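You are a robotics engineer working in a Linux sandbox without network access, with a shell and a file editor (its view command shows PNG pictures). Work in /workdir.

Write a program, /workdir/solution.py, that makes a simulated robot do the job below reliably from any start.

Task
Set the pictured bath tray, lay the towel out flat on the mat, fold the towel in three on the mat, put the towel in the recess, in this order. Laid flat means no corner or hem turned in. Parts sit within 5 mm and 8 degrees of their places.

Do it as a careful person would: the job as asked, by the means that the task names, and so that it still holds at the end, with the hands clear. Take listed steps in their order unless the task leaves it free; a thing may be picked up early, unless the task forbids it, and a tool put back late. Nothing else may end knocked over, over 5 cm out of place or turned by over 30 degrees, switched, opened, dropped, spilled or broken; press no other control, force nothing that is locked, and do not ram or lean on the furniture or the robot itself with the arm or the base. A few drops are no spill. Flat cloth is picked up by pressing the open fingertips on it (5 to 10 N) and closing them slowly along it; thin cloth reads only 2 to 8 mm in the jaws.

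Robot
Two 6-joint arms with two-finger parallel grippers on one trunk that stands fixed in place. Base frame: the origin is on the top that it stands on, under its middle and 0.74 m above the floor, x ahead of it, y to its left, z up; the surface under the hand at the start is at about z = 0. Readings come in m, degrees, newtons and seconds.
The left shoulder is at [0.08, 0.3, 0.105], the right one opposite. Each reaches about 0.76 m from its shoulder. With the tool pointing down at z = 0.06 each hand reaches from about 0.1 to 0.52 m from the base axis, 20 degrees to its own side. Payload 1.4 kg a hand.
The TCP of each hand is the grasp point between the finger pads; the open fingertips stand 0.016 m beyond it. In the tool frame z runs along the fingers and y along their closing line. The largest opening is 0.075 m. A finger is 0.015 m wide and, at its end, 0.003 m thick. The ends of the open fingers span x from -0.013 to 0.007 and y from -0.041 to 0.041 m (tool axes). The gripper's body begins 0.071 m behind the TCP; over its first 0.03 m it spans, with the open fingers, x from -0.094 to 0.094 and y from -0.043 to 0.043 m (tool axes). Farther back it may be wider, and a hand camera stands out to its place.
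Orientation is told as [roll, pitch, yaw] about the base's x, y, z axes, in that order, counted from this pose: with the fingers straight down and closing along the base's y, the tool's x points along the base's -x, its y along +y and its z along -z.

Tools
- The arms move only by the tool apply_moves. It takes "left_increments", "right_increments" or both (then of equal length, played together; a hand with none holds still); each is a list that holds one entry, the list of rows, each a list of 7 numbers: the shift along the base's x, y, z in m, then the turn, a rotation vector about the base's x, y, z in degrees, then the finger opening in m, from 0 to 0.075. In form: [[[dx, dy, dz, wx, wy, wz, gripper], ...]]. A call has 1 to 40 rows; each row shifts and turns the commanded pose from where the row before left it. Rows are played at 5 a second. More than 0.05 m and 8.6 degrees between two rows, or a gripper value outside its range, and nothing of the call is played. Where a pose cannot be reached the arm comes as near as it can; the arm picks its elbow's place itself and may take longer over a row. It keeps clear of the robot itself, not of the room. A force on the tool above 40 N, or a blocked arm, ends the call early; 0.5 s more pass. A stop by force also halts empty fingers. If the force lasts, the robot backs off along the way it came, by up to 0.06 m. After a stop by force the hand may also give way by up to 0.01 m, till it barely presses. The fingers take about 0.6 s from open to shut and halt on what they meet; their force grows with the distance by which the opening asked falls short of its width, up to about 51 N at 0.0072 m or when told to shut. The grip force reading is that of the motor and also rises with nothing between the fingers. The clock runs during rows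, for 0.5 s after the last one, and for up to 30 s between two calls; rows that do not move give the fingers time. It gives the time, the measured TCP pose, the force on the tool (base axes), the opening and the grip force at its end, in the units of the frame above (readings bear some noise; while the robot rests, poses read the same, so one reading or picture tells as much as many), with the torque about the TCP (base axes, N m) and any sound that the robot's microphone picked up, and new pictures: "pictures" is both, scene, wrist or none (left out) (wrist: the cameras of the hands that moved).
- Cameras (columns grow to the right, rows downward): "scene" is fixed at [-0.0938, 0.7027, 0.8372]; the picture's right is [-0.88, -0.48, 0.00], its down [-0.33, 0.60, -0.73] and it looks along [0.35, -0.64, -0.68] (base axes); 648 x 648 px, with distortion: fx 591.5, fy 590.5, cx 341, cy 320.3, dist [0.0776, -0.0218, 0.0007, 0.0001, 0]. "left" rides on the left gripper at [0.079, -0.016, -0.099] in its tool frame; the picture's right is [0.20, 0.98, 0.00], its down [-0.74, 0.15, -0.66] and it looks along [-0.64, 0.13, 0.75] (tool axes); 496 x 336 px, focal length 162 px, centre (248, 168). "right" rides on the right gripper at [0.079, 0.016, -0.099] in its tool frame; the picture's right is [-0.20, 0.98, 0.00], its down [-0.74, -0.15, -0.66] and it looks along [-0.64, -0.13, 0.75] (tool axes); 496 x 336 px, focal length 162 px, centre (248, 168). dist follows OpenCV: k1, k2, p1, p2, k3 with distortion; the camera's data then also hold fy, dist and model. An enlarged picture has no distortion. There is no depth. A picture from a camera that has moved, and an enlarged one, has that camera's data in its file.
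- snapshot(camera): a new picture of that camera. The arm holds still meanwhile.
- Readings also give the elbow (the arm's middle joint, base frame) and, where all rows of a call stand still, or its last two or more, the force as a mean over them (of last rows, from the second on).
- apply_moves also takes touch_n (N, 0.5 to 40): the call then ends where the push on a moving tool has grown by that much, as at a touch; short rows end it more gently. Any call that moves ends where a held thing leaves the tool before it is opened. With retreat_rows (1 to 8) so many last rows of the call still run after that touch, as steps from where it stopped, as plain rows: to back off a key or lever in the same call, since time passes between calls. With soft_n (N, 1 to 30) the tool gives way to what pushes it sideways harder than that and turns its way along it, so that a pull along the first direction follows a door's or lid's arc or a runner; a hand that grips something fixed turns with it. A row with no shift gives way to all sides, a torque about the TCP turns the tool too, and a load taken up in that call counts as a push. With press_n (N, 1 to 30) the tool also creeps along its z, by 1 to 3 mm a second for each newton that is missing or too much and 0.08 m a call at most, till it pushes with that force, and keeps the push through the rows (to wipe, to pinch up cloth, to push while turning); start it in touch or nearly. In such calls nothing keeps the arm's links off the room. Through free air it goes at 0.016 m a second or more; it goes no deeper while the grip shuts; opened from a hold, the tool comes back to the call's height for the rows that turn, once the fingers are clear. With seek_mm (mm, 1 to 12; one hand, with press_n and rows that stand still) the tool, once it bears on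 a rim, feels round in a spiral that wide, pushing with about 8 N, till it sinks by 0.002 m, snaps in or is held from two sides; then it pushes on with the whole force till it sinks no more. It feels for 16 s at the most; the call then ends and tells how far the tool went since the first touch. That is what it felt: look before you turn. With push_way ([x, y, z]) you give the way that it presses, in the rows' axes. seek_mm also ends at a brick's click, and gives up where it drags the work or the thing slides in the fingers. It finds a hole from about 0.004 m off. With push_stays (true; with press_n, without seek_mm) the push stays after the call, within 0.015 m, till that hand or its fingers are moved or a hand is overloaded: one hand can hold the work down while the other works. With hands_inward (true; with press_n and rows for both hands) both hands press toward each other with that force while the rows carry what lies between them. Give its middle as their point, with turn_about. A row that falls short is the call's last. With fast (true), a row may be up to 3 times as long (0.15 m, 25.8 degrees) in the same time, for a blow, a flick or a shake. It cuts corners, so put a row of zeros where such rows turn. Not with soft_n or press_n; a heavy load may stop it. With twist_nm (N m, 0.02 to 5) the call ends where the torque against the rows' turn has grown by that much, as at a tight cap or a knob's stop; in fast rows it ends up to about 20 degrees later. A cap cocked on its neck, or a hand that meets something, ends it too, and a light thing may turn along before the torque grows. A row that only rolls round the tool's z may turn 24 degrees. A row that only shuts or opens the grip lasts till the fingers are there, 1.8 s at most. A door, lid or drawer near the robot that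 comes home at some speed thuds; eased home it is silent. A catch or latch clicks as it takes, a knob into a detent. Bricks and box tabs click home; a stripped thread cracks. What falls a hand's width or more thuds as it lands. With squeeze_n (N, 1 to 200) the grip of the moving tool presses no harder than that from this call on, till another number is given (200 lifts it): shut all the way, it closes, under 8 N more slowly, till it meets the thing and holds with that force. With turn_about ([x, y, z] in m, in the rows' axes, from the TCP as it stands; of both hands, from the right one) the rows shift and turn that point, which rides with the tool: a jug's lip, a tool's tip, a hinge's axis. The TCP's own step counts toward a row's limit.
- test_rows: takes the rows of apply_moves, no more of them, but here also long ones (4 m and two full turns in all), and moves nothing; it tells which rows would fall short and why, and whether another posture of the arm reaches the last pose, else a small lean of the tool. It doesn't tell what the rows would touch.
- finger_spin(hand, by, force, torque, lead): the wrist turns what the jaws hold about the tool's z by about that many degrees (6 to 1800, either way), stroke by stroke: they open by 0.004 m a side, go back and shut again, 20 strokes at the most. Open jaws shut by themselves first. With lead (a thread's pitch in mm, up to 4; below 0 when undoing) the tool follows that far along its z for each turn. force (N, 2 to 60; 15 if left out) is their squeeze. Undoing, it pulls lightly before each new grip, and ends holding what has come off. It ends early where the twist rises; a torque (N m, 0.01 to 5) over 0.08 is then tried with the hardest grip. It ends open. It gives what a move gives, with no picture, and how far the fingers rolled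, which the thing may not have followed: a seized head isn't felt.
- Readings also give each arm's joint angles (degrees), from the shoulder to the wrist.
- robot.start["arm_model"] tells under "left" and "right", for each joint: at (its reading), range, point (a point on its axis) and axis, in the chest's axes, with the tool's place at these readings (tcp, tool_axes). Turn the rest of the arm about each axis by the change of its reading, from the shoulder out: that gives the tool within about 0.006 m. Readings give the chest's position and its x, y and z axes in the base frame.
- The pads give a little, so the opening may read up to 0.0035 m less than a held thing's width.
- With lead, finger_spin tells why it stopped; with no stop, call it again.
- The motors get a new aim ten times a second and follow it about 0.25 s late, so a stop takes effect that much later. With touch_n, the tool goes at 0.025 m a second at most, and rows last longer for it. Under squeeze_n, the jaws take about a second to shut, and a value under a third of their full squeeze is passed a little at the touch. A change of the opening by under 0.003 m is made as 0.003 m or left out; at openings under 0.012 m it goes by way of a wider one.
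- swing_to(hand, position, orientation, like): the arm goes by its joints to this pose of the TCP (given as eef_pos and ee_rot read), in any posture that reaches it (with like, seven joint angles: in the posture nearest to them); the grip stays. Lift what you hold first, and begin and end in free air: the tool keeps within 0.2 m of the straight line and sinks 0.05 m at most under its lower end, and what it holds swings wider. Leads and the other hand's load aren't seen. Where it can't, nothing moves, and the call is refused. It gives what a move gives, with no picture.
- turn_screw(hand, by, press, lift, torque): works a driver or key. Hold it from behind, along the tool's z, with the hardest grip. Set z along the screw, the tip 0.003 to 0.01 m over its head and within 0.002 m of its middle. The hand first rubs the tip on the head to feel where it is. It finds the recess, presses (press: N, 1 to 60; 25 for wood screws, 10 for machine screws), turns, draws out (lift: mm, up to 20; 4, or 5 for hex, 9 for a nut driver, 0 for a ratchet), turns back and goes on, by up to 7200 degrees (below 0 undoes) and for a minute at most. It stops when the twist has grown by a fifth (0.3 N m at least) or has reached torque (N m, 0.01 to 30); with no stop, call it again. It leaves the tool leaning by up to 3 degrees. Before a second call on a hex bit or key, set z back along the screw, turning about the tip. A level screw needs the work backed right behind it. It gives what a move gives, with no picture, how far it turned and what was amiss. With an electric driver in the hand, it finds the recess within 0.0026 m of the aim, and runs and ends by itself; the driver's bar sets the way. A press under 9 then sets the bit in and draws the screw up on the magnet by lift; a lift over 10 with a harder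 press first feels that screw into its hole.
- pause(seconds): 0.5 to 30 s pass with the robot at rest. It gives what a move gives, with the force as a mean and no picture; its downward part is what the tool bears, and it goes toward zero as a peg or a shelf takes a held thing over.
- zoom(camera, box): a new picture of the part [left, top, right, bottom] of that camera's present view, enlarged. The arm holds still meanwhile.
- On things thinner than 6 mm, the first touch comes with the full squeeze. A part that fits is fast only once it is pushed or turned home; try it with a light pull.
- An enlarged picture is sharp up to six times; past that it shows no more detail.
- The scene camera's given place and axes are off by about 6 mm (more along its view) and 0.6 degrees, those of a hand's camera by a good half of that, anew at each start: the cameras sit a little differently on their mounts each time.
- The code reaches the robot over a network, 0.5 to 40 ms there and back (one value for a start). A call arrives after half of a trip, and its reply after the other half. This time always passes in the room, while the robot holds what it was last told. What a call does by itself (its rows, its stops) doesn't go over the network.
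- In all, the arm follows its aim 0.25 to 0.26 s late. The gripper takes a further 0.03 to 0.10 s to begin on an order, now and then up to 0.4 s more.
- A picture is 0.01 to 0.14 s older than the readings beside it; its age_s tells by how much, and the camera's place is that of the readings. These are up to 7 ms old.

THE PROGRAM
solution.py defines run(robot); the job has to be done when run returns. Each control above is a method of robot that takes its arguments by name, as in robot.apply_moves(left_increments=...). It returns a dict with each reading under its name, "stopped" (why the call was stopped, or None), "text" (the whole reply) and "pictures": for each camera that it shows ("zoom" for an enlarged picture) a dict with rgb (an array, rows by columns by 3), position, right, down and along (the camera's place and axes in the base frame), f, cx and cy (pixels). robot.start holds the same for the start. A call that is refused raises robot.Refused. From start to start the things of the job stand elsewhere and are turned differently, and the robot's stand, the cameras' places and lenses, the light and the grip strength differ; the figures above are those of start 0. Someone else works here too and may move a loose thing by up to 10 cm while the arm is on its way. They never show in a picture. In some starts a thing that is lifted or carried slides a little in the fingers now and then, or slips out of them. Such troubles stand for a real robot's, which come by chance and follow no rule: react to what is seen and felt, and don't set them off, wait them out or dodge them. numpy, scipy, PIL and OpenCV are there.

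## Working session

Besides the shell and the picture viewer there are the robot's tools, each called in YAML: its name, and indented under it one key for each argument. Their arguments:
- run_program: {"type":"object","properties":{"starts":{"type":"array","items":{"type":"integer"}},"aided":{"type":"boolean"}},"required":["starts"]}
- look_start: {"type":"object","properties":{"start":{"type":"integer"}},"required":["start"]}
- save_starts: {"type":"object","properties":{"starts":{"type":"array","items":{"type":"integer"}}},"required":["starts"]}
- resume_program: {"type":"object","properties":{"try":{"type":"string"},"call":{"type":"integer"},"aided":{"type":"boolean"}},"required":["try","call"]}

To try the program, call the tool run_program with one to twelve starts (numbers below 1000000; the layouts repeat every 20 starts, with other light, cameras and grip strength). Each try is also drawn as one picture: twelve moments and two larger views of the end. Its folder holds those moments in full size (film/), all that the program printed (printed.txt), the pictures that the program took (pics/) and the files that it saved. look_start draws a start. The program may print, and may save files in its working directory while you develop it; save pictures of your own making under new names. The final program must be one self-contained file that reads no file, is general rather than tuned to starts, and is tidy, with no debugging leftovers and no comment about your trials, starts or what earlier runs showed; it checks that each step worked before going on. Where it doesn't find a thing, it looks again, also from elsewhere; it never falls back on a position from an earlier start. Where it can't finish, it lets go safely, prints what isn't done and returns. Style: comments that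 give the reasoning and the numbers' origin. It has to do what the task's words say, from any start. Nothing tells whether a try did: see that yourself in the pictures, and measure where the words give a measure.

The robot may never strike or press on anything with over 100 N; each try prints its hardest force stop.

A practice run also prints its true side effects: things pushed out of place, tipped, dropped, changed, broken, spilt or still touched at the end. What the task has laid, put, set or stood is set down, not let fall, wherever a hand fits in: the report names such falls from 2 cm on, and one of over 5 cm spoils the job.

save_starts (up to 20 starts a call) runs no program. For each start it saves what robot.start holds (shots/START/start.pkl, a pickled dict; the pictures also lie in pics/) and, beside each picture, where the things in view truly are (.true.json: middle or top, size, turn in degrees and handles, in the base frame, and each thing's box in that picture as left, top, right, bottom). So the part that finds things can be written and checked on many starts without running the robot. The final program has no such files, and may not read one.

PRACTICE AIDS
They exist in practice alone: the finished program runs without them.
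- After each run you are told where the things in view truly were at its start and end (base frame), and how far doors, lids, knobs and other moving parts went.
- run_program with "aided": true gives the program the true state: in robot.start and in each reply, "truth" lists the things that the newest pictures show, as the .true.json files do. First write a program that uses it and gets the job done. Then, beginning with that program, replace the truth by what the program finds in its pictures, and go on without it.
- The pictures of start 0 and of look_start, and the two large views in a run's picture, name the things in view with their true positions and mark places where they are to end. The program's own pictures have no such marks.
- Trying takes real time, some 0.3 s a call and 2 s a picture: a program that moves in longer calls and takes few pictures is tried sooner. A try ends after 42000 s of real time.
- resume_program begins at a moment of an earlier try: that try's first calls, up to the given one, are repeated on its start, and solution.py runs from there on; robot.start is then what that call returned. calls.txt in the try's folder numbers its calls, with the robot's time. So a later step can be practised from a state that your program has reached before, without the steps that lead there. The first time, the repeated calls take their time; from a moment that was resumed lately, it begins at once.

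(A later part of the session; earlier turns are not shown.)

```bash
cd /workdir; cat src/d_things.py; cat dev/rec.py; cat dev/build.py; cat dev/e5.py; cat dev/dry.py dev/fake.py dev/fakecloth.py
```

```text
# ---------------------------------------------------------------- the tray's parts

def ring(half_x, half_y, corner, z, count=24):
    """Points round a rectangle with rounded corners, which is a circle where they meet."""
    turn = (np.arange(count) + 0.5) * 2 * math.pi / count
    ways = np.column_stack([np.cos(turn), np.sin(turn), 0 * turn])
    return np.sign(ways) * [half_x - corner, half_y - corner, 0] + corner * ways + z * UP


def along_outline(points, step):
    """Points at equal steps round a closed outline, and for each the index of its segment."""
    closed = np.vstack([points, points[:1]])
    lengths = np.r_[0, np.cumsum(np.linalg.norm(np.diff(closed, axis=0), axis=1))]
    places = np.arange(step / 2, lengths[-1], step)
    return (np.column_stack([np.interp(places, lengths, axis) for axis in closed.T]),
            np.searchsorted(lengths, places) - 1)


class Thing:
    """A part of the tray: a stack of prisms, with its frame in the middle of its foot.

    Each piece is (half length, half width, corner radius, top bevel, bottom, top) in mm and its
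    material. `mark` numbers the piece whose colour tells it best from everything else."""

    def __init__(self, name, pieces, mark=0):
        self.name, self.frame = name, None
        self.sizes = np.array([piece[:-1] for piece in pieces]) / 1000
        self.materials = [piece[-1] for piece in pieces]
        self.half, self.height = self.sizes[0, :2], self.sizes[-1, -1]
        self.round = self.sizes[0, 0] == self.sizes[0, 2]
        self.levels = self.sizes[:, 4:].mean(axis=1)
        self.mark, self.mark_material = self.levels[mark] * UP, self.materials[mark]
        self.hulls = [np.vstack([ring(x - inset, y - inset, corner - inset, z) for inset, z in
                                 ((0, low), (0, high - 1.5 * bevel), (bevel, high))])
                      for x, y, corner, bevel, low, high in self.sizes]
        self.skin = np.vstack([along_outline(ring(*self.sizes[0, :3], z), 0.012)[0]
                               for z in np.linspace(0, self.height, 2 + int(self.height / 0.025))])

    @property
    def middle(self):
        return apply(self.frame, self.height / 2 * UP)

    def corners(self, frame=None):
        return apply(self.frame if frame is None else frame, np.vstack(self.hulls))

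    def distance(self, points):
        local = apply(inverse(self.frame), points)
        x, y, corner = self.sizes[0, :3]
        return solid_distance(np.stack([solid_distance(abs(local[..., :2]) - [x - corner, y - corner]) - corner,
                                        abs(local[..., 2] - self.height / 2) - self.height / 2], axis=-1))

    def pieces_in(self, view, frame):
        """For each piece, from the farthest to the nearest: its number and its outline in 3D and in pixels."""
        pieces = []
        for k in np.argsort(-abs(self.levels - apply(inverse(frame), view.eye)[2])):
            pixels = view.project(apply(frame, self.hulls[k])).astype(np.float32)
            order = cv2.convexHull(pixels, returnPoints=False)[:, 0]
            pieces.append((k, self.hulls[k][order], pixels[order]))
        return pieces

    def match(self, frame, views):
        """How well the pictures show it at this pose (1 at best, about 0 for nothing), and how
        many of them show the place. Its pieces must have their colours, and a halo must not."""
        score = weights = shown = 0.0
        middle = apply(frame, self.height / 2 * UP)
        for view in views:
            if view.depth(middle) < 0.02 + self.height / 2:
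                continue
            pieces = self.pieces_in(view, frame)
            halo = int(np.clip(0.008 * view.focal[0] / view.depth(middle), 3, 12))
            pixels = np.vstack([outline for _, _, outline in pieces])
            low = np.clip(pixels.min(axis=0) - halo - 1, 0, view.size).astype(int)
            high = np.clip(pixels.max(axis=0) + halo + 2, 0, view.size).astype(int)
            if (high - low).min() < 2:
                continue
            window = np.s_[low[1]:high[1], low[0]:high[0]]
            drawn, clear = np.zeros((high - low)[::-1], np.uint8), view.hidden[window] < 0.1
            for k, _, outline in pieces:
                cv2.fillConvexPoly(drawn, np.round((outline - low - 0.5) * 4).astype(np.int32), int(k) + 1, shift=2)
            share = np.sum((drawn > 0) & clear) / max(cv2.contourArea(cv2.convexHull(pixels)), 1)
            shown += min(share, 1)
            for likeness in set(self.materials):
                own = np.array([False] + [material is likeness for material in self.materials])[drawn]
                around = cv2.dilate(own.astype(np.uint8), np.ones((3, 3)), iterations=halo) * (drawn == 0) * clear
                colours, area = view.looks(likeness)[window], np.sum(own & clear)
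                weight = min(share, 1) * area / (area + 25)
                inside = colours[own & clear].sum() / max(area, 1)
                if likeness is like_pale:  # the table is pale too, so this can only speak against it
                    score += 0.6 * weight * min(inside - 0.7, 0)
                else:
                    score += weight * (inside - 0.7 * np.sum(colours * around) / max(around.sum(), 1))
                    weights += weight
        return score / max(weights, 0.5), shown

    def edges(self, view, frame_of, x):
        """The visible outlines of its pieces, as `fit_edges` wants them."""
        frame = frame_of(x)
        pieces = self.pieces_in(view, frame)
        scale = view.focal[0] / view.depth(apply(frame, self.height / 2 * UP))
        points, normals, kinds = [], [], []
        for i, (k, outline, pixels) in enumerate(pieces):
            samples, segments = along_outline(outline, max(2.5 / scale, 0.002))
            ways = (np.roll(pixels, -1, axis=0) - pixels)[segments]
            free = [all(cv2.pointPolygonTest(nearer, tuple(map(float, pixel)), True) < -1.5
                        for _, _, nearer in pieces[i + 1:]) for pixel in view.project(apply(frame, samples))]
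            points.append(samples[free])
            normals.append((ways[:, ::-1] * [1, -1] / (np.linalg.norm(ways, axis=1, keepdims=True) + 1e-9))[free])
            kinds += [material_ends(self.materials[k])] * sum(free)
        points = np.vstack(points)
        return (view, lambda x: view.project(apply(frame_of(x), points)), np.vstack(normals), np.array(kinds),
                view.focal[0] / np.maximum(view.depth(apply(frame, points)), 0.03))

    def fit(self, frame, views, sigma, axes=None):
        """Its pose fitted to its outlines, and the share of them that was found.

        sigma: how far it may be shifted along and turned about each of `axes` (else the base's)."""
        axes = np.eye(3) if axes is None else axes
        middle = frame @ pose(self.height / 2 * UP)

        def frame_of(x):
            return nudged(middle, np.r_[axes @ x[:3], axes @ x[3:]]) @ pose(-self.height / 2 * UP)

        views = [view for view in views if view.depth(self.corners(frame)).min() > 0.02]
        x, _, seen, found = fit_edges(lambda x: [self.edges(view, frame_of, x) for view in views],
                                      np.diag(np.square(sigma)))
        return frame_of(x), found / max(seen, 15)

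    def confirm(self, frame, views):
        """Its pose refitted as it rests on something level, and a score that nears 2 when colours
        and outlines both agree. The other things and the backgrounds stay under 1."""
        frame, share = self.fit(frame, views, [0.004, 0.004, 0.0007, 0.003, 0.003, 7 * DEG])
        match, shown = self.match(frame, views)
        # A likeness that is half hidden, or in one picture of several only, counts for less.
        return frame, (match + share) * min(1.0, 0.4 + shown / len(views))

    def search(self, views, spots, fallen=False):
        """Its best pose, upright or on its side, with its mark over one of these spots; and the score."""
        if fallen:
            turns = [rot(yaw * DEG * UP) @ rot([90 * DEG, 0, 0]) for yaw in range(0, 360, 20)]
        else:
            turns = [rot(yaw * DEG * UP) for yaw in ([0] if self.round else range(0, 180, 20))]
        marks = spots + (self.half[1] if fallen else self.mark[2]) * UP
        votes, voters = 0.0, 0.3
        for view in views:
            pixels = view.project(marks[:, None] + 0.007 * BALL[::3])
            shown = view.shows(pixels) & (view.depth(marks) > 0.02)[:, None]
            votes = votes + (shown * view.sample(pixels, view.looks(self.mark_material))).mean(axis=1)
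            voters = voters + shown.mean(axis=1)
        votes, found = votes / voters, []
        while len(found) < 20 and (votes.max() > 0.25 or not found):
            mark = marks[votes.argmax()]
            votes = np.where(np.linalg.norm(marks - mark, axis=1) < 0.028, -1, votes)
            found.append(self.climb([pose(mark - turn @ self.mark, turn) for turn in turns], views, 0.008))
        found = [self.climb([frame], views, 0.003)[0] for frame, _ in sorted(found, key=lambda entry: -entry[1])[:4]]
        return max((self.confirm(frame, views) for frame in found), key=lambda entry: entry[1])

    def search_leaning(self, views):
        """Its best pose near the last known one, tipped any way about its foot; and the score."""
        foot = self.frame[:3, 3]
        frames = [pose(foot + [0, 0, z], rot(tilt * DEG * level(way * DEG))) @ pose(-foot) @ self.frame
                  for tilt in range(10, 60, 10) for way in range(0, 360, 30) for z in (-0.01, 0, 0.01)]
        frames = sorted(frames, key=lambda frame: -self.match(frame, views)[0])[:4]
        frames = [self.fit(self.climb([frame], views, 0.004)[0], views, [0.004] * 3 + [5 * DEG] * 3)[0] for frame in frames]
        return max((self.confirm(frame, views) for frame in frames), key=lambda entry: entry[1])

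    def search_slid(self, expected, view, hand):
        """Its best pose after it has slid or turned between the fingers, and the share of outline found."""
        axes, pivot = hand[:3, :3][:, [0, 2, 1]], hand[:3, 3]
        along, across = expected[:3, 2], np.cross(expected[:3, 2], axes[:, 2])
        frames = [pose(pivot, rot(turn * DEG * axes[:, 2])) @ pose(z * along + x * across - pivot) @ expected
                  for turn in range(-48, 49, 6) for z in np.arange(-0.016, 0.009, 0.004) for x in (-0.005, 0, 0.005)]
        frames = sorted(frames, key=lambda frame: -self.match(frame, [view])[0])[:7]
        fits = [self.fit(frame, [view], [0.002] * 3 + [DEG, DEG, 3 * DEG], axes) for frame in frames]
        return max(fits, key=lambda fit: fit[1] + 0.5 * self.match(fit[0], [view])[0])

    def climb(self, frames, views, step, axes=None):
        """From the best of these poses, shift it along the first two axes (else the base's) and
        turn it about the third for as long as the match gets better."""
        first, second, third = (np.eye(3) if axes is None else axes).T
        best = (frames[0], -math.inf)
        for _ in range(7):
            better = max(((frame, self.match(frame, views)[0]) for frame in frames), key=lambda entry: entry[1])
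            if better[1] <= best[1]:
                break
            best, mark = better, apply(better[0], self.mark)
            frames = [shifted(best[0], step * way) for way in (first, -first, second, -second)]
            if not self.round or abs(best[0][:3, 2] @ third) < 0.5:
                frames += [pose(mark, rot(side * 25 * step * third)) @ pose(-mark) @ best[0] for side in (-1, 1)]
        return best


def bottle(name, body, mark):
    # The white bottle's label shows only by its orange rims, whose inner edges lie 1 mm inside it.
    low, high = (19.7, 41.5) if body is like_pale else (18.7, 43)
    return Thing(name, [(15, 15, 15, 0, 0, low, body), (15, 15, 15, 0, low, high, like_pale),
                        (15, 15, 15, 3, high, 71, body), (12, 12, 12, 1.4, 71, 88, like_black)], mark)


def tray_parts():
    """The parts in the order of the card. Sizes and colours were taken from enlarged pictures."""
    return [bottle("mouthwash", like_teal, 2), bottle("lotion", like_pale, 3), bottle("bath oil", like_purple, 2),
            Thing("tub", [(20, 20, 20, 0, 0, 24.5, like_card), (20, 20, 20, 0, 24.5, 54.5, like_pale),
                          (20, 20, 20, 0, 54.5, 65.5, like_card), (18.3, 18.3, 18.3, 0, 65.5, 74, like_card),
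                          (16, 16, 16, 0, 74, 76, like_pale)], 2),
            Thing("lid", [(20.5, 20.5, 20.5, 0.5, 0, 18, like_green)]),
            Thing("dish", [(36, 25, 6, 0.5, 0, 18, like_slate)]),
            Thing("soap", [(27.5, 17.5, 5, 1.6, 0, 21, like_soap)])]
# ---------------- dev harness
import pickle,time,traceback
np.set_printoptions(precision=3,suppress=True,linewidth=170)
LOG=[];TRUTH={};NOTES=[];T0=time.time();CLOCK=[0.0]
class Rec:
    def __init__(s,r):
        s.r=r;s.start=r.start;s.Refused=r.Refused;s.n=0
        s.keep('start',{},r.start)
    def keep(s,name,kw,rep):
        for t in rep.get('truth') or []: TRUTH[t['name']]=dict(t,seen=len(LOG))
        CLOCK[0]=rep.get('time_s',CLOCK[0])
        d={k:v for k,v in rep.items() if k!='pictures'}
        d['pictures']={c:dict(p,rgb=cv2.imencode('.png',np.asarray(p['rgb'])[...,::-1])[1].tobytes()) for c,p in (rep.get('pictures') or {}).items()}
        LOG.append((name,kw,d,time.time()-T0))
    def __getattr__(s,name):
        def call(**kw):
            rep=getattr(s.r,name)(**kw);s.keep(name,kw,rep);return rep
        return call
def note(*a):
    line=f'[{len(LOG)-1} {CLOCK[0]:.0f}s] '+' '.join(str(x) for x in a);NOTES.append(line)
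def save_log(extra=None):
    pickle.dump(dict(log=LOG,extra=extra),open('log.pkl','wb'));open('notes.txt','w').write('\n'.join(NOTES)+'\n')
def layout(robot):
    p=np.r_[robot.start['left_eef_pos'],robot.start['right_eef_pos'],robot.start['pictures']['scene']['position']]
    return int(np.argmin(np.abs(np.array(KEYS)-p).sum(axis=1)))
NAMES={'mouthwash':'mouthwash bottle','lotion':'lotion bottle','bath oil':'bath oil bottle','tub':'cotton bud tub','lid':'tub lid','dish':'soap dish','soap':'soap bar'}
def to_survey(rig):
    rec=TRUTH['recess'];return rig.survey.tray@inverse(flat_pose(rec['top'][0],rec['top'][1],(rec['yaw']+90)*DEG)@pose([0,-RECESS_Y,0]))
def err(rig,thing,frame):
    t=TRUTH.get(NAMES[thing.name])
    if not t or 'recess' not in TRUTH: return '?'
    e=(apply(frame,thing.height/2*UP)-apply(to_survey(rig),t['centre']))*1000
    return f"err({e[0]:.0f},{e[1]:.0f},{e[2]:.0f}) tilt {math.acos(min(1,frame[2,2]))/DEG:.0f}/{t['tilt']}"+('' if thing.round else f" yaw {wrap(heading(frame[:3,0])-heading(to_survey(rig)[:3,0])-t['yaw']*DEG,math.pi)/DEG:.0f}")+(f" old{len(LOG)-1-t['seen']}" if len(LOG)-1-t['seen']>2 else '')
ROUNDS=14
FOLD=dict(inset=.012,inset2=.003,across=3.,less=.03,z=.03,brush=.04,tolerance=.05,fill=.7)
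CARRY=dict(along=(.012,.045),across=(.022,.065),cost=.5,z=.012)
def towel_truth(rig):
    t=TRUTH.get('towel')
    if not t or 'recess' not in TRUTH: return ''
    return f"| open {t['lies_open']} top {t['top_z']} "+' '.join('(%.0f,%.0f,%.0f)'%tuple(c*1000) for c in apply(to_survey(rig),t['own_corners']))
def state(rig,t):
    r=LOG[-1][2]
    note(t,*[f"{a.name[0]}: tip{(tips_of(a.hand())*1000).round()} F{r.get(a.name+'_ft_force')} w{a.width}" for a in rig.arms if a.grip<.07 and a.grip!=AJAR])
def peek(rig,tag):
    p=rig.robot.start['pictures']['scene'];v=View(p,camera_pose(p));c=sum(tips_of(a.hand()) for a in rig.arms)/2;c[2]/=2
    u=v.project(c);h=min(324,max(54,.24*p['f']/v.depth(c)));u=np.clip(u,h,648-h)
    rig.robot.zoom(camera='scene',box=[int(u[0]-h),int(u[1]-h),int(u[0]+h),int(u[1]+h)]);note('PEEK',tag)
    if tag in('folded','opened','lifted'):
        a=rig.right;rig.look_closer(a,View(rig.robot.start['pictures'][a.name],a.camera()),tips_of(a.hand())+.06*BALL)
import sys,glob,pickle,numpy as np
src=''.join(open(f).read() for f in sorted(glob.glob('/workdir/src/*.py'))).rstrip()+'\n'
if len(sys.argv)>1:
    K=[]
    for i in range(20):
        s=pickle.load(open(f'/workdir/shots/{i}/start.pkl','rb'));K.append(np.r_[s['left_eef_pos'],s['right_eef_pos'],s['pictures']['scene']['position']].round(3).tolist())
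    src+=f'KEYS={K}\n'+open('/workdir/dev/rec.py').read()+''.join(open(f).read() for f in sys.argv[1:])
open('/workdir/solution.py','w').write(src);compile(src,'s','exec');print(len(src.split('\n')),'lines')
def run(robot):
    lay=layout(robot);robot=Rec(robot);note(lay)
    try:
        rig=Rig(robot);L,R=rig.arms
        find_workplace(rig)
        calibrate(rig,R,apply(rig.survey.tray,table_grid((-.15,.16),(-.1,.11),.1).reshape(-1,3)))
        ts=TraySetter(rig)
        for th in ts.parts.values(): ts.put(th)
        rig.look_at(R,apply(rig.survey.tray,table_grid((-.15,.16),(-.1,.11),.1).reshape(-1,3)),.25,60*DEG)
        print('done',round(CLOCK[0]))
    except Exception: note(traceback.format_exc());print(traceback.format_exc()[-150:])
    save_log()
from fake import *
import lib
# dry run: python3 dry.py layout exp.py
i=int(sys.argv[1]);G=globals();G.update({k:v for k,v in vars(lib).items() if not k.startswith('__')});G=vars(lib)
G['KEYS']=[np.r_[start(k)['left_eef_pos'],start(k)['right_eef_pos'],start(k)['pictures']['scene']['position']] for k in range(20)]
exec(open('/workdir/dev/rec.py').read(),G)
for f in sys.argv[2:]: exec(compile(open(f).read(),f,'exec'),G)
T=truth0(i);rec=np.array(T['recess']['top'][:2])
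G['find_rectangle']=lambda v,l,h,z:np.r_[rec+([0,-.049] if z else [.005,.271]),0]
Survey.locate=lambda s,v,a,q:(v,True)
os.chdir('/tmp');t=time.process_time();G['run'](Fake(i));print('\n'.join(G['NOTES']));print('cpu',time.process_time()-t)
from lib import *
class Refused(Exception): pass
class Fake:
    """kinematic stand-in: checks row limits and reach"""
    Refused=Refused
    def __init__(s,i):
        s.start=start(i);s.start['truth']=list(truth0(i).values());s.arms={h:Arm(h,s.start) for h in('left','right')};s.t=0
        s.cmd={h:a.chain(a.q)[0] for h,a in s.arms.items()}
    def reply(s,stop=None):
        r=dict(stopped=stop,text='',time_s=s.t,pictures={},truth=s.start['truth'])
        for h,a in s.arms.items():
            T=a.chain(a.q)[0];r[h+'_eef_pos']=T[:3,3];r[h+'_ee_rot']=Rotation.from_matrix(T[:3,:3]@tool_axes(0).T).as_euler('xyz',degrees=True)
            r[h+'_joint angles']=np.insert(np.degrees(a.q),2,0);r[h+'_gripper_width']=a.width;r[h+'_ft_force']=[0,0,0];r[h+'_grasp_force']=0
        return r
    def apply_moves(s,**kw):
        n=0
        for h,a in s.arms.items():
            for row in kw.get(h+'_increments',[[]])[0]:
                row=np.array(row)
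                if norm(row[:3])>.05 or norm(row[3:6])>8.6 or not 0<=row[6]<=.075: raise Refused(f'row {row}')
                s.cmd[h]=nudged(s.cmd[h],np.r_[row[:3],row[3:6]*DEG]);q=a.unchain(s.cmd[h])
                if q is None or (q<a.limits[:,0]).any() or (q>a.limits[:,1]).any(): print('UNREACHABLE',h,q if q is None else np.degrees(q));return s.reply('falls short')
                a.q=np.clip(a.q,q-a.lag,q+a.lag);a.width=max(row[6],.004)
            n=max(n,len(kw.get(h+'_increments',[[]])[0]))
        assert 1<=n<=40
        s.t+=.5+.2*n;return s.reply()
    def snapshot(s,camera):
        r=s.reply();r['pictures']={camera:s.start['pictures'][camera]};return r
    def zoom(s,camera,box):
        r=s.reply();r['pictures']={'zoom':s.start['pictures'][camera]};return r
    def pause(s,seconds): s.t+=seconds;return s.reply()
_c=corners
def corners(rig):
    n=sum('TOWEL' in l for l in NOTES);m=rig.survey.mat
    if n<=1: return _c(rig)
    C={2:[[.1,.25,0],[.08,.13,0],[-.05,-.13,0],[-.1,.15,0]]}.get(n,[[.14,.15,0],[.14,-.15,0],[-.16,-.15,0],[-.16,.15,0]])
    return apply(m,C),apply(m,np.mean(C,axis=0))
```

```bash
cd /workdir; cat src/e_tray.py
```

```text
# ---------------------------------------------------------------- setting the tray

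SURE = 0.85  # a score of `Thing.confirm` that the right thing nearly always passes
SQUEEZE = 12  # newtons: many times any part's weight, and gentle enough for the card tub
DISH_WALL = 0.004
# The height of each part's foot above that of what it sits in or on.
FLOOR = {"mouthwash": 0.008, "lotion": 0.008, "bath oil": 0.008, "tub": 0.012,
         "lid": 0.066, "dish": 0.016, "soap": 0.004}
# How high above its foot each part is held: the tall ones at the TCP, the flat ones at the
# fingertips, which then stay above the table and above the rim of what receives them.
HOLD_HEIGHT = {"mouthwash": 0.052, "lotion": 0.052, "bath oil": 0.052, "tub": 0.046,
               "lid": 0.004, "dish": 0.008, "soap": 0.011}

# Where a part is to stand, the height of the rim round that place, and what it rests on.
Place = collections.namedtuple("Place", "frame rim support")
# The hand's poses at a part and clear above it, and how wide the fingers stand in between.
Reach = collections.namedtuple("Reach", "cost tool hover opening width")


def holds(thing):
    """Ways to hold a part, grouped by what stays the same when it is turned into its place.

    Each is the tool's pose in the part's frame; the fingers lean only about their closing line."""
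    groups = {}
    for spin in range(0, 360, 12 if thing.round else 90):
        lengthwise = not thing.round and spin % 180 == 90
        width, middles = 2 * thing.half[0 if lengthwise else 1], [0.0]
        if width > 0.06:  # the dish is too long for the jaws, but its end walls can be pinched
            width, middles = DISH_WALL, (thing.half[0] - DISH_WALL / 2) * np.array([-1, 1])
        for tilt, middle in itertools.product(range(-56, 57, 7), middles):
            axes = tool_axes(spin * DEG, tilt * DEG)
            pad = [0, 0, 0] if thing.height > 0.04 else [0.006 * np.clip(tilt / 14, -1, 1), 0, TIP]
            hold = pose([middle, 0, HOLD_HEIGHT[thing.name]] - axes @ pad, axes)
            groups.setdefault((tilt, width, np.sign(middle * axes[0, 1])), []).append(hold)
    return groups


def strain(arm, q):
    """A cost for postures near a joint's limit or with the wrist turned far."""
    margins = np.minimum(q - arm.limits[:, 0], arm.limits[:, 1] - q)
    margins[2] = q[2] - 28 * DEG
    return float(np.maximum(1 - margins / (15 * DEG), 0).sum() + abs(q[4] - 90 * DEG) / 3 + abs(q[5]) / 8)


def sits(thing, goal):
    """Whether a part is in its place, with a little to spare on the task's 5 mm and 8 degrees."""
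    off = inverse(goal) @ thing.frame
    turn = 0.0 if thing.round else wrap(heading(off[:3, 0]), math.pi)
    return norm(off[:2, 3]) < 0.0045 and abs(off[2, 3]) < 0.004 and off[2, 2] > math.cos(6 * DEG) and abs(turn) < 7 * DEG


class TraySetter:
    """Finds the loose parts and puts each into its place with the arm on the tray's side."""

    def __init__(self, rig):
        self.rig, self.room = rig, rig.room
        self.arm = min(rig.arms, key=lambda arm: norm(arm.foot[:2] - rig.survey.tray[:2, 3]))
        self.parts = {thing.name: thing for thing in tray_parts()}
        self.placed, self.missed = [], []  # names of the parts that are in place, and of those that were moved
        self.held = self.grasp = self.width = None  # the part in the hand, its pose there, its width

    def seat(self, thing):
        """The place where a part belongs."""
        tray, floor = self.rig.survey.tray, FLOOR[thing.name]
        if thing.name in HOLE_X:
            return Place(tray @ pose([HOLE_X[thing.name], ROW_Y, floor]), TRAY_TOP, "tray")
        if thing.name == "dish":
            return Place(tray @ flat_pose(POCKET_X, ROW_Y, 90 * DEG, floor), TRAY_TOP, "tray")
        base = self.parts["tub" if thing.name == "lid" else "dish"]
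        if base.name not in self.placed:
            raise Trouble(f"the {thing.name} has no {base.name} to go on")
        x, y, _ = base.middle
        z = FLOOR[base.name]
        return Place(flat_pose(x, y, heading(base.frame[:3, 0]), z + floor), z + base.height, base.name)

    def parking(self, thing):
        """A free place on the table, in easy reach, at which to set a part down and take it anew."""
        spots = self.spots(wide=False)[::7]
        spots = spots[abs(np.linalg.norm(spots - self.arm.foot, axis=1) - 0.33) < 0.07]
        spot = max(spots, key=lambda spot: self.room.clearance(as_balls([spot + 0.01 * UP]), ("table", thing.name)))
        return Place(flat_pose(*spot[:2], self.arm.bearing(spot)), 0.0, "table")

    # -- finding

    def spots(self, wide):
        """Where loose parts may be: beside the tray, or else anywhere within the arm's reach."""
        tray, arm = self.rig.survey.tray, self.arm
        spots = apply(tray, table_grid((-0.36, 0.36), (-0.6, 0.3) if wide else (-0.42, -0.13), 0.006).reshape(-1, 3))
        local, from_foot = apply(inverse(tray), spots), spots[:, :2] - arm.foot[:2]
        on_tray = (abs(local[:, :2]) < TRAY_HALF).all(axis=1)
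        in_recess = (abs(local[:, :2] - [0, RECESS_Y]) < RECESS_HALF).all(axis=1)
        spots[:, 2] = np.select([in_recess, on_tray], [RECESS_FLOOR, TRAY_TOP])
        on_foot_plate = (abs(from_foot) < [0.06, 0.115]).all(axis=1)
        return spots[~on_foot_plate & (np.linalg.norm(from_foot, axis=1) < 0.72) & (card_clearance(spots, tray) > 0.01)]

    def take_stock(self, wanted):
        """Find the parts that are still loose, from new sides and farther round till `wanted` is sure."""
        loose = [name for name in ("lid", "mouthwash", "bath oil", "tub", "lotion", "soap", "dish")
                 if name not in self.placed]  # the most distinct ones first
        views = []
        for count in range(1, 12):
            spots = self.spots(wide=count > 7)
            if wanted.frame is not None and count <= 7:  # it can't be far from where it last was
                around = self.spots(wide=True)
                around = around[np.linalg.norm(around[:, :2] - wanted.middle[:2], axis=1) < 0.16]
                spots = around if count > 4 else np.unique(np.vstack([spots, around]).round(6), axis=0)
            views.append(self.rig.look_at(self.arm, spots[::len(spots) // 70 + 1], 0.33, 70 * DEG, views[-3:]))
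            if count < 3:
                continue
            found = {name: self.parts[name] for name in self.placed}
            for thing in (self.parts[name] for name in loose):
                frame, score = self.find(thing, views[-3:], spots, found.values())
                note('stock', count, thing.name, round(score, 2), err(self.rig, thing, frame))
                if score > SURE:
                    thing.frame, found[thing.name] = frame, thing
                elif thing is not wanted and thing.name in self.room.things and not self.gone(thing, views[-3:]):
                    found[thing.name] = thing
            self.room.things = found
            self.room.note_strangers(views[-3:], self.spots(wide=True))
            if len(found) == len(self.parts) or (wanted.name in found and count > 3):
                return
        raise Trouble(f"the {wanted.name} was not found")

    def find(self, thing, views, spots, others):
        """A part's best pose and score: where it last was, else upright, else fallen over, else leaning."""
        views = [view.without([other.corners() for other in others]) for view in views]
        for other in others:
            spots = spots[other.distance(spots) > 0.012]
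        best = thing.search(views, spots)
        if thing.frame is not None:
            frame, score = thing.confirm(thing.frame, views)
            if score > SURE and score > best[1] - 0.3:
                return frame, score
        if best[1] < SURE:
            best = max(best, thing.search(views, spots, fallen=True), key=lambda entry: entry[1])
        if best[1] < SURE and thing.frame is not None:
            best = max(best, thing.search_leaning(views), key=lambda entry: entry[1])
        return best

    def gone(self, thing, views):
        """Whether a part is missing from a place that the pictures show well."""
        views = [view.without([other.corners() for other in self.room.things.values() if other is not thing])
                 for view in views if norm(thing.middle - view.eye) < 0.4]
        return thing.match(thing.frame, views)[1] > 0.8 and thing.climb([thing.frame], views, 0.004)[1] < 0.12

    def inspect(self, thing, frame):
        """A whole and an enlarged picture of a part at about this pose; the rest is masked in the second."""
        view = self.rig.look(self.arm, [thing.corners(frame)])
        close = self.rig.look_closer(self.arm, view, (thing.corners(frame)[::5, None] + 0.022 * BALL[::5]).reshape(-1, 3))
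        distance = norm(apply(frame, thing.height / 2 * UP) - view.eye)
        return view, close.without([other.corners() for other in self.room.things.values()
                                    if other is not thing and norm(other.middle - view.eye) < distance - 0.03])

    # -- planning

    def reach(self, thing, frame, hold, width, near, inserting):
        """The best straight way between a hover and a hold on a part at this pose, or None."""
        rig, arm, tool = self.rig, self.arm, frame @ hold
        if abs(tool[2, 1]) > 0.15 or (inserting and arm.solve(shifted(tool, 0.035 * UP)) is None):
            return None
        load = [apply(inverse(hold), thing.skin)]
        rise = max(thing.corners(frame)[:, 2].max() + 0.02 - tips_of(tool)[2], 0.06)
        best = None
        for back in (UP, UP - tool[:3, 2], -tool[:3, 2])[:1 if tool[2, 2] < -0.99 else 3]:
            hover = shifted(tool, rise * back / max(back[2], 0.3))
            way = [arm.solve(between(tool, hover, share)) for share in (0, 0.35, 0.7, 1)]
            if any(q is None for q in way):
                continue
            for slack, penalty in ((0.016, 0), (0.009, 0.4)) if inserting else ((0.03, 0), (0.018, 0.4)):
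                opening = min(width + slack, FULL_OPEN)
                gap = min(rig.gap(arm, q, opening, load, near=(*near, thing.name)) for q in way)
                cost = (strain(arm, way[0]) + strain(arm, way[-1])) / 2 + 0.3 * (back is not UP)
                cost += 2.5 * max(1 - gap / 0.018, 0) ** 2 + penalty
                if gap > 0.002 and (best is None or cost < best.cost):
                    best = Reach(cost, tool, hover, opening, width)
                if gap > 0.015:
                    return best
        return best

    def best_reach(self, thing, options, width, near, inserting=False):
        """The cheapest reach among (pose of the part, hold) options; the least strained are tried first."""
        postures = [(self.arm.solve(frame @ hold, 4 * DEG), frame, hold) for frame, hold in options]
        ranked = sorted(((strain(self.arm, q), frame, hold) for q, frame, hold in postures if q is not None),
                        key=lambda entry: entry[0])
        best = None
        for least, frame, hold in ranked:
            if best and least > best.cost:
                break
            reach = self.reach(thing, frame, hold, width, near, inserting)
            if reach and (best is None or reach.cost < best.cost):
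                best = reach
        return best

    def plan_setting(self, thing, hold, width, place):
        step = 12 if thing.round or place.support == "table" else 180
        options = [(place.frame @ flat_pose(0, 0, turn * DEG), hold) for turn in range(0, 360, step)]
        return self.best_reach(thing, options, width, ("table", "tray", place.support), inserting=True)

    def plan_picking(self, thing, place):
        """The best reach for the part among those that can also set it down at the place, or None."""
        near = ("table",) if thing.corners()[:, 2].min() < 0.003 else ("table", "tray", "tub", "dish")
        least, best = math.inf, None
        for (tilt, width, _), group in sorted(holds(thing).items(), key=lambda entry: abs(entry[0][0])):
            # Upright fingers across the part's short side give the surest hold.
            cost = abs(tilt) / 45 + 0.5 * (width > 2 * thing.half[1]) + 2.0 * (width == DISH_WALL)
            picking = cost < least and self.best_reach(thing, [(thing.frame, hold) for hold in group], width, near)
            if picking and cost + picking.cost < least:
                setting = self.plan_setting(thing, group[0], width, place)
                if setting and cost + picking.cost + setting.cost < least:
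                    least, best = cost + picking.cost + setting.cost, picking
        return best

    # -- doing

    def holding(self):
        return self.held is not None and abs(self.arm.width - self.width) < min(0.006, 0.75 * self.width)

    def pick(self, thing, place):
        """Take a part, after a last look from above it, so that it can be set down at the place."""
        rig, arm = self.rig, self.arm
        for _ in range(3):
            reach = self.plan_picking(thing, place)
            if reach is None:
                raise Trouble(f"the {thing.name} is out of reach")
            note('pick plan', thing.name, round(reach.cost, 1), 'tilt', round(math.asin(-reach.tool[2, 0]) / DEG), reach.opening, place.support)
            rig.travel(arm, arm.solve(reach.hover), reach.opening, rest=1)
            view, close = self.inspect(thing, thing.frame)
            frame, score = thing.confirm(thing.climb([thing.frame], [close], 0.003)[0], [close])
            note('last look', view.fitted, round(score, 2), err(rig, thing, frame))
            if score < 0.8 * SURE:
                raise Trouble(f"the {thing.name} is no longer where it was")
            for other in self.room.things.values():  # a part that has been moved may now be in the way
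                if other.name not in (thing.name, *self.placed, *self.missed) and self.gone(other, [view]):
                    self.missed.append(other.name)
                    raise Trouble(f"the {other.name} is no longer where it was")
            change, thing.frame = frame @ inverse(thing.frame), frame
            if thing.round and frame[2, 2] > 0.9:  # its turn means nothing
                change = pose(frame[:3, 3] - (inverse(change) @ frame)[:3, 3])
            tool, hover = change @ reach.tool, change @ reach.hover
            if norm(tool[:3, 3] - reach.tool[:3, 3]) < 0.012:
                break
        # The picture tells where the hand truly is; the moves are made relative to that.
        local = arm.camera() @ inverse(view.frame)
        aim, tool, hover = apply(inverse(frame), tool[:3, 3]), local @ tool, local @ hover
        rig.slide({arm: between(hover, tool, 0.25)})
        rig.slide({arm: tool}, step=0.018)
        rig.settle({arm: tool}, 0.0015)
        grasp = inverse(arm.hand()) @ local @ frame
        rig.set_grip({arm: 0.0}, rest=2, squeeze_n=SQUEEZE)
        grasp[1, 3] -= apply(grasp, aim)[1]  # the fingers centre what they grip
        self.held, self.grasp, self.width = thing, grasp, reach.width
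        del self.room.things[thing.name]
        note('gripped', arm.width, reach.width, err(rig, thing, thing.frame))
        if not self.holding():
            self.let_go(reach.opening, hover)
            raise Trouble(f"the fingers missed the {thing.name}")
        rig.slide({arm: between(tool, hover, min(1.0, 0.04 / (hover[2, 3] - tool[2, 3])))}, step=0.02)

    def let_go(self, opening, hover):
        self.held = None
        self.rig.set_grip({self.arm: opening}, rest=1)
        self.rig.slide({self.arm: hover}, step=0.022)

    def track(self):
        """Refit the held part's pose in the hand. Returns what turns a true pose into one for the arm's model."""
        arm, thing = self.arm, self.held
        if not self.holding():
            raise Trouble(f"the {thing.name} has slipped out of the fingers")
        view, close = self.inspect(thing, arm.hand() @ self.grasp)
        close.hidden[:] = 0  # the fingers' masks would hide the part's sides, which tell the most
        local = arm.camera() @ inverse(view.frame)
        hand = inverse(local) @ arm.hand()
        # Between flat pads it can only slide along them and turn about the closing line.
        expected, axes = hand @ self.grasp, hand[:3, :3][:, [0, 2, 1]]
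        frame, share = thing.fit(expected, [close], [0.0015, 0.0015, 0.002, DEG, DEG, 1.5 * DEG], axes)
        note('held', view.fitted, round(share, 2), 'at', (frame[:3, 3] * 1000).round(1), err(self.rig, thing, frame))
        if share < 0.62:
            slid, slid_share = thing.search_slid(expected, close, hand)
            note('   wide', round(slid_share, 2), ((slid - frame)[:3, 3] * 1000).round(1), err(self.rig, thing, slid))
            if slid_share > share + 0.13:
                frame, share = slid, slid_share
        thing.frame = frame if share > 0.3 else expected
        self.grasp = inverse(hand) @ thing.frame
        return local

    def carry_over(self, place):
        """Bring the held part above the place. Returns the reach, and the pose that the part is to get."""
        rig, arm, thing = self.rig, self.arm, self.held
        reach = self.plan_setting(thing, inverse(self.grasp), self.width, place)
        if reach is None:
            raise Trouble(f"the {thing.name} cannot be brought to its place as it is held")
        goal = arm.solve(shifted(reach.tool, (place.rim - place.frame[2, 3] + 0.016) * UP))
        rig.travel(arm, goal, rest=1, load=[apply(self.grasp, thing.skin)], near=("table",))
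        return reach, reach.tool @ self.grasp

    def set_down(self, place):
        """Lower the held part into its place, looking at it between the moves, and let go."""
        rig, arm, thing = self.rig, self.arm, self.held
        depth = place.rim - place.frame[2, 3]
        probe = min(depth, 0.007)  # shallow enough not to tip a part that lands on the rim
        # After a miss the aim is moved, first along the line of sight, where pictures are least sure.
        nudges = [np.array(nudge) * 0.0025 for nudge in ((0, 0), (1, 0), (-1, 0), (0, 1), (0, -1))]
        reach, local, aimed = None, self.track(), 0
        for _ in range(24):
            if reach is None or norm((goal @ inverse(self.grasp) - reach.tool)[:3]) > 0.2:  # it has turned in the hand
                reach, goal = self.carry_over(place)
                local, aimed = self.track(), 0
                continue
            sight = unit((goal[:3, 3] - arm.camera()[:3, 3]) * [1, 1, 0])
            tool = local @ shifted(goal, nudges[0] @ [sight, np.cross(UP, sight)]) @ inverse(self.grasp)
            over = shifted(tool, (depth + 0.003) * UP)
            if norm((arm.hand() - over)[:3, 3]) > 0.003 and aimed < 3:
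                rig.slide({arm: over}, step=0.01)
                rig.settle({arm: over}, 0.0008)
                local, aimed = self.track(), aimed + 1
                continue
            rig.settle({arm: over}, 0.001)
            rig.slide({arm: shifted(tool, (depth - probe) * UP)}, step=0.005, rest=1)
            local = self.track()
            note('probe', ((thing.frame[:3, 3] - goal[:3, 3]) * 1000).round(1), round((arm.hand() - tool)[2, 3] * 1000, 1), depth - probe, LOG[-3][2].get('right_ft_force'))
            if thing.frame[2, 3] < place.rim - probe + 0.004 and thing.frame[2, 2] > math.cos(7 * DEG):
                rig.slide({arm: shifted(arm.hand(), (goal[2, 3] - thing.frame[2, 3] - 0.001) * UP)}, step=0.005, rest=1)
                note('down', round((arm.hand() - tool)[2, 3] * 1000, 1), LOG[-1][2].get('right_ft_force'))
                thing.frame = inverse(local) @ arm.hand() @ self.grasp
                return self.let_go(reach.opening, shifted(arm.hand(), (reach.hover - reach.tool)[:3, 3]))
            rig.slide({arm: shifted(arm.hand(), 0.016 * UP)}, step=0.01)
            local, aimed, nudges = self.track(), 0, nudges[1:]
            if not nudges:
                break
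        raise Trouble(f"the {thing.name} does not go into its place")

    def check(self, thing, goal):
        """Measure where a part has come to rest; if it can't be seen there, it stays unknown."""
        _, close = self.inspect(thing, goal)
        fits = [thing.fit(goal, [close], [0.0015, 0.0015, 0.002, 1.5 * DEG, 1.5 * DEG, 3 * DEG]),
                thing.fit(thing.frame, [close], [0.003, 0.003, 0.004, 5 * DEG, 5 * DEG, 5 * DEG])]
        frame, share = fits[fits[1][1] > fits[0][1] + 0.13]
        score = share + thing.match(frame, [close])[0]
        note('CHECK', thing.name, round(score, 2), np.round([fits[0][1], fits[1][1]], 2), ((frame[:3, 3] - goal[:3, 3]) * 1000).round(1), err(self.rig, thing, frame), TRUTH.get(NAMES[thing.name], {}).get('centre'))
        if score > 0.7 * SURE:
            thing.frame, self.room.things[thing.name] = frame, thing

    def free_hand(self):
        """After trouble: set down whatever is still held, as low as it can go, and raise the hand."""
        rig, arm, thing = self.rig, self.arm, self.held
        if self.holding():
            with excused():
                return self.set_down(self.parking(thing))
        if self.holding():
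            skin = apply(arm.hand() @ self.grasp, thing.skin)
            drop = next(z for z in np.arange(0, 1, 0.002) if self.room.clearance(as_balls(skin - z * UP)) < 0.001)
            with excused():
                rig.sweep({arm: [shifted(arm.hand(), -drop * UP)]}, step=0.01)
            thing.frame = arm.hand() @ self.grasp
        opening = max(arm.grip, min(self.width + 0.016, FULL_OPEN)) if thing else arm.grip
        self.held = None
        with excused():
            rig.set_grip({arm: opening}, rest=1)
            rig.sweep({arm: [shifted(arm.hand(), max(0.13 - arm.hand()[2, 3], 0.01) * UP)]}, step=0.022)

    def put(self, thing):
        """Put a part into its place, starting over from a new look whenever something goes wrong."""
        for attempts_left in range(8, -1, -1):
            place = self.seat(thing)
            if thing.name not in self.room.things:
                self.take_stock(thing)
            if sits(thing, place.frame):
                return self.placed.append(thing.name)
            if attempts_left == 0:
                raise Trouble(f"the {thing.name} could not be put in its place")
            try:
                if self.plan_picking(thing, place) is None:
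                    place = self.parking(thing)
                self.pick(thing, place)
                self.set_down(place)
                self.check(thing, thing.frame if place.support == "table" else place.frame)
            except Trouble as trouble:
                print(f"Trying again: {trouble}.")
                note('TROUBLE', trouble)
                self.room.things.pop(thing.name, None)
                self.free_hand()
```

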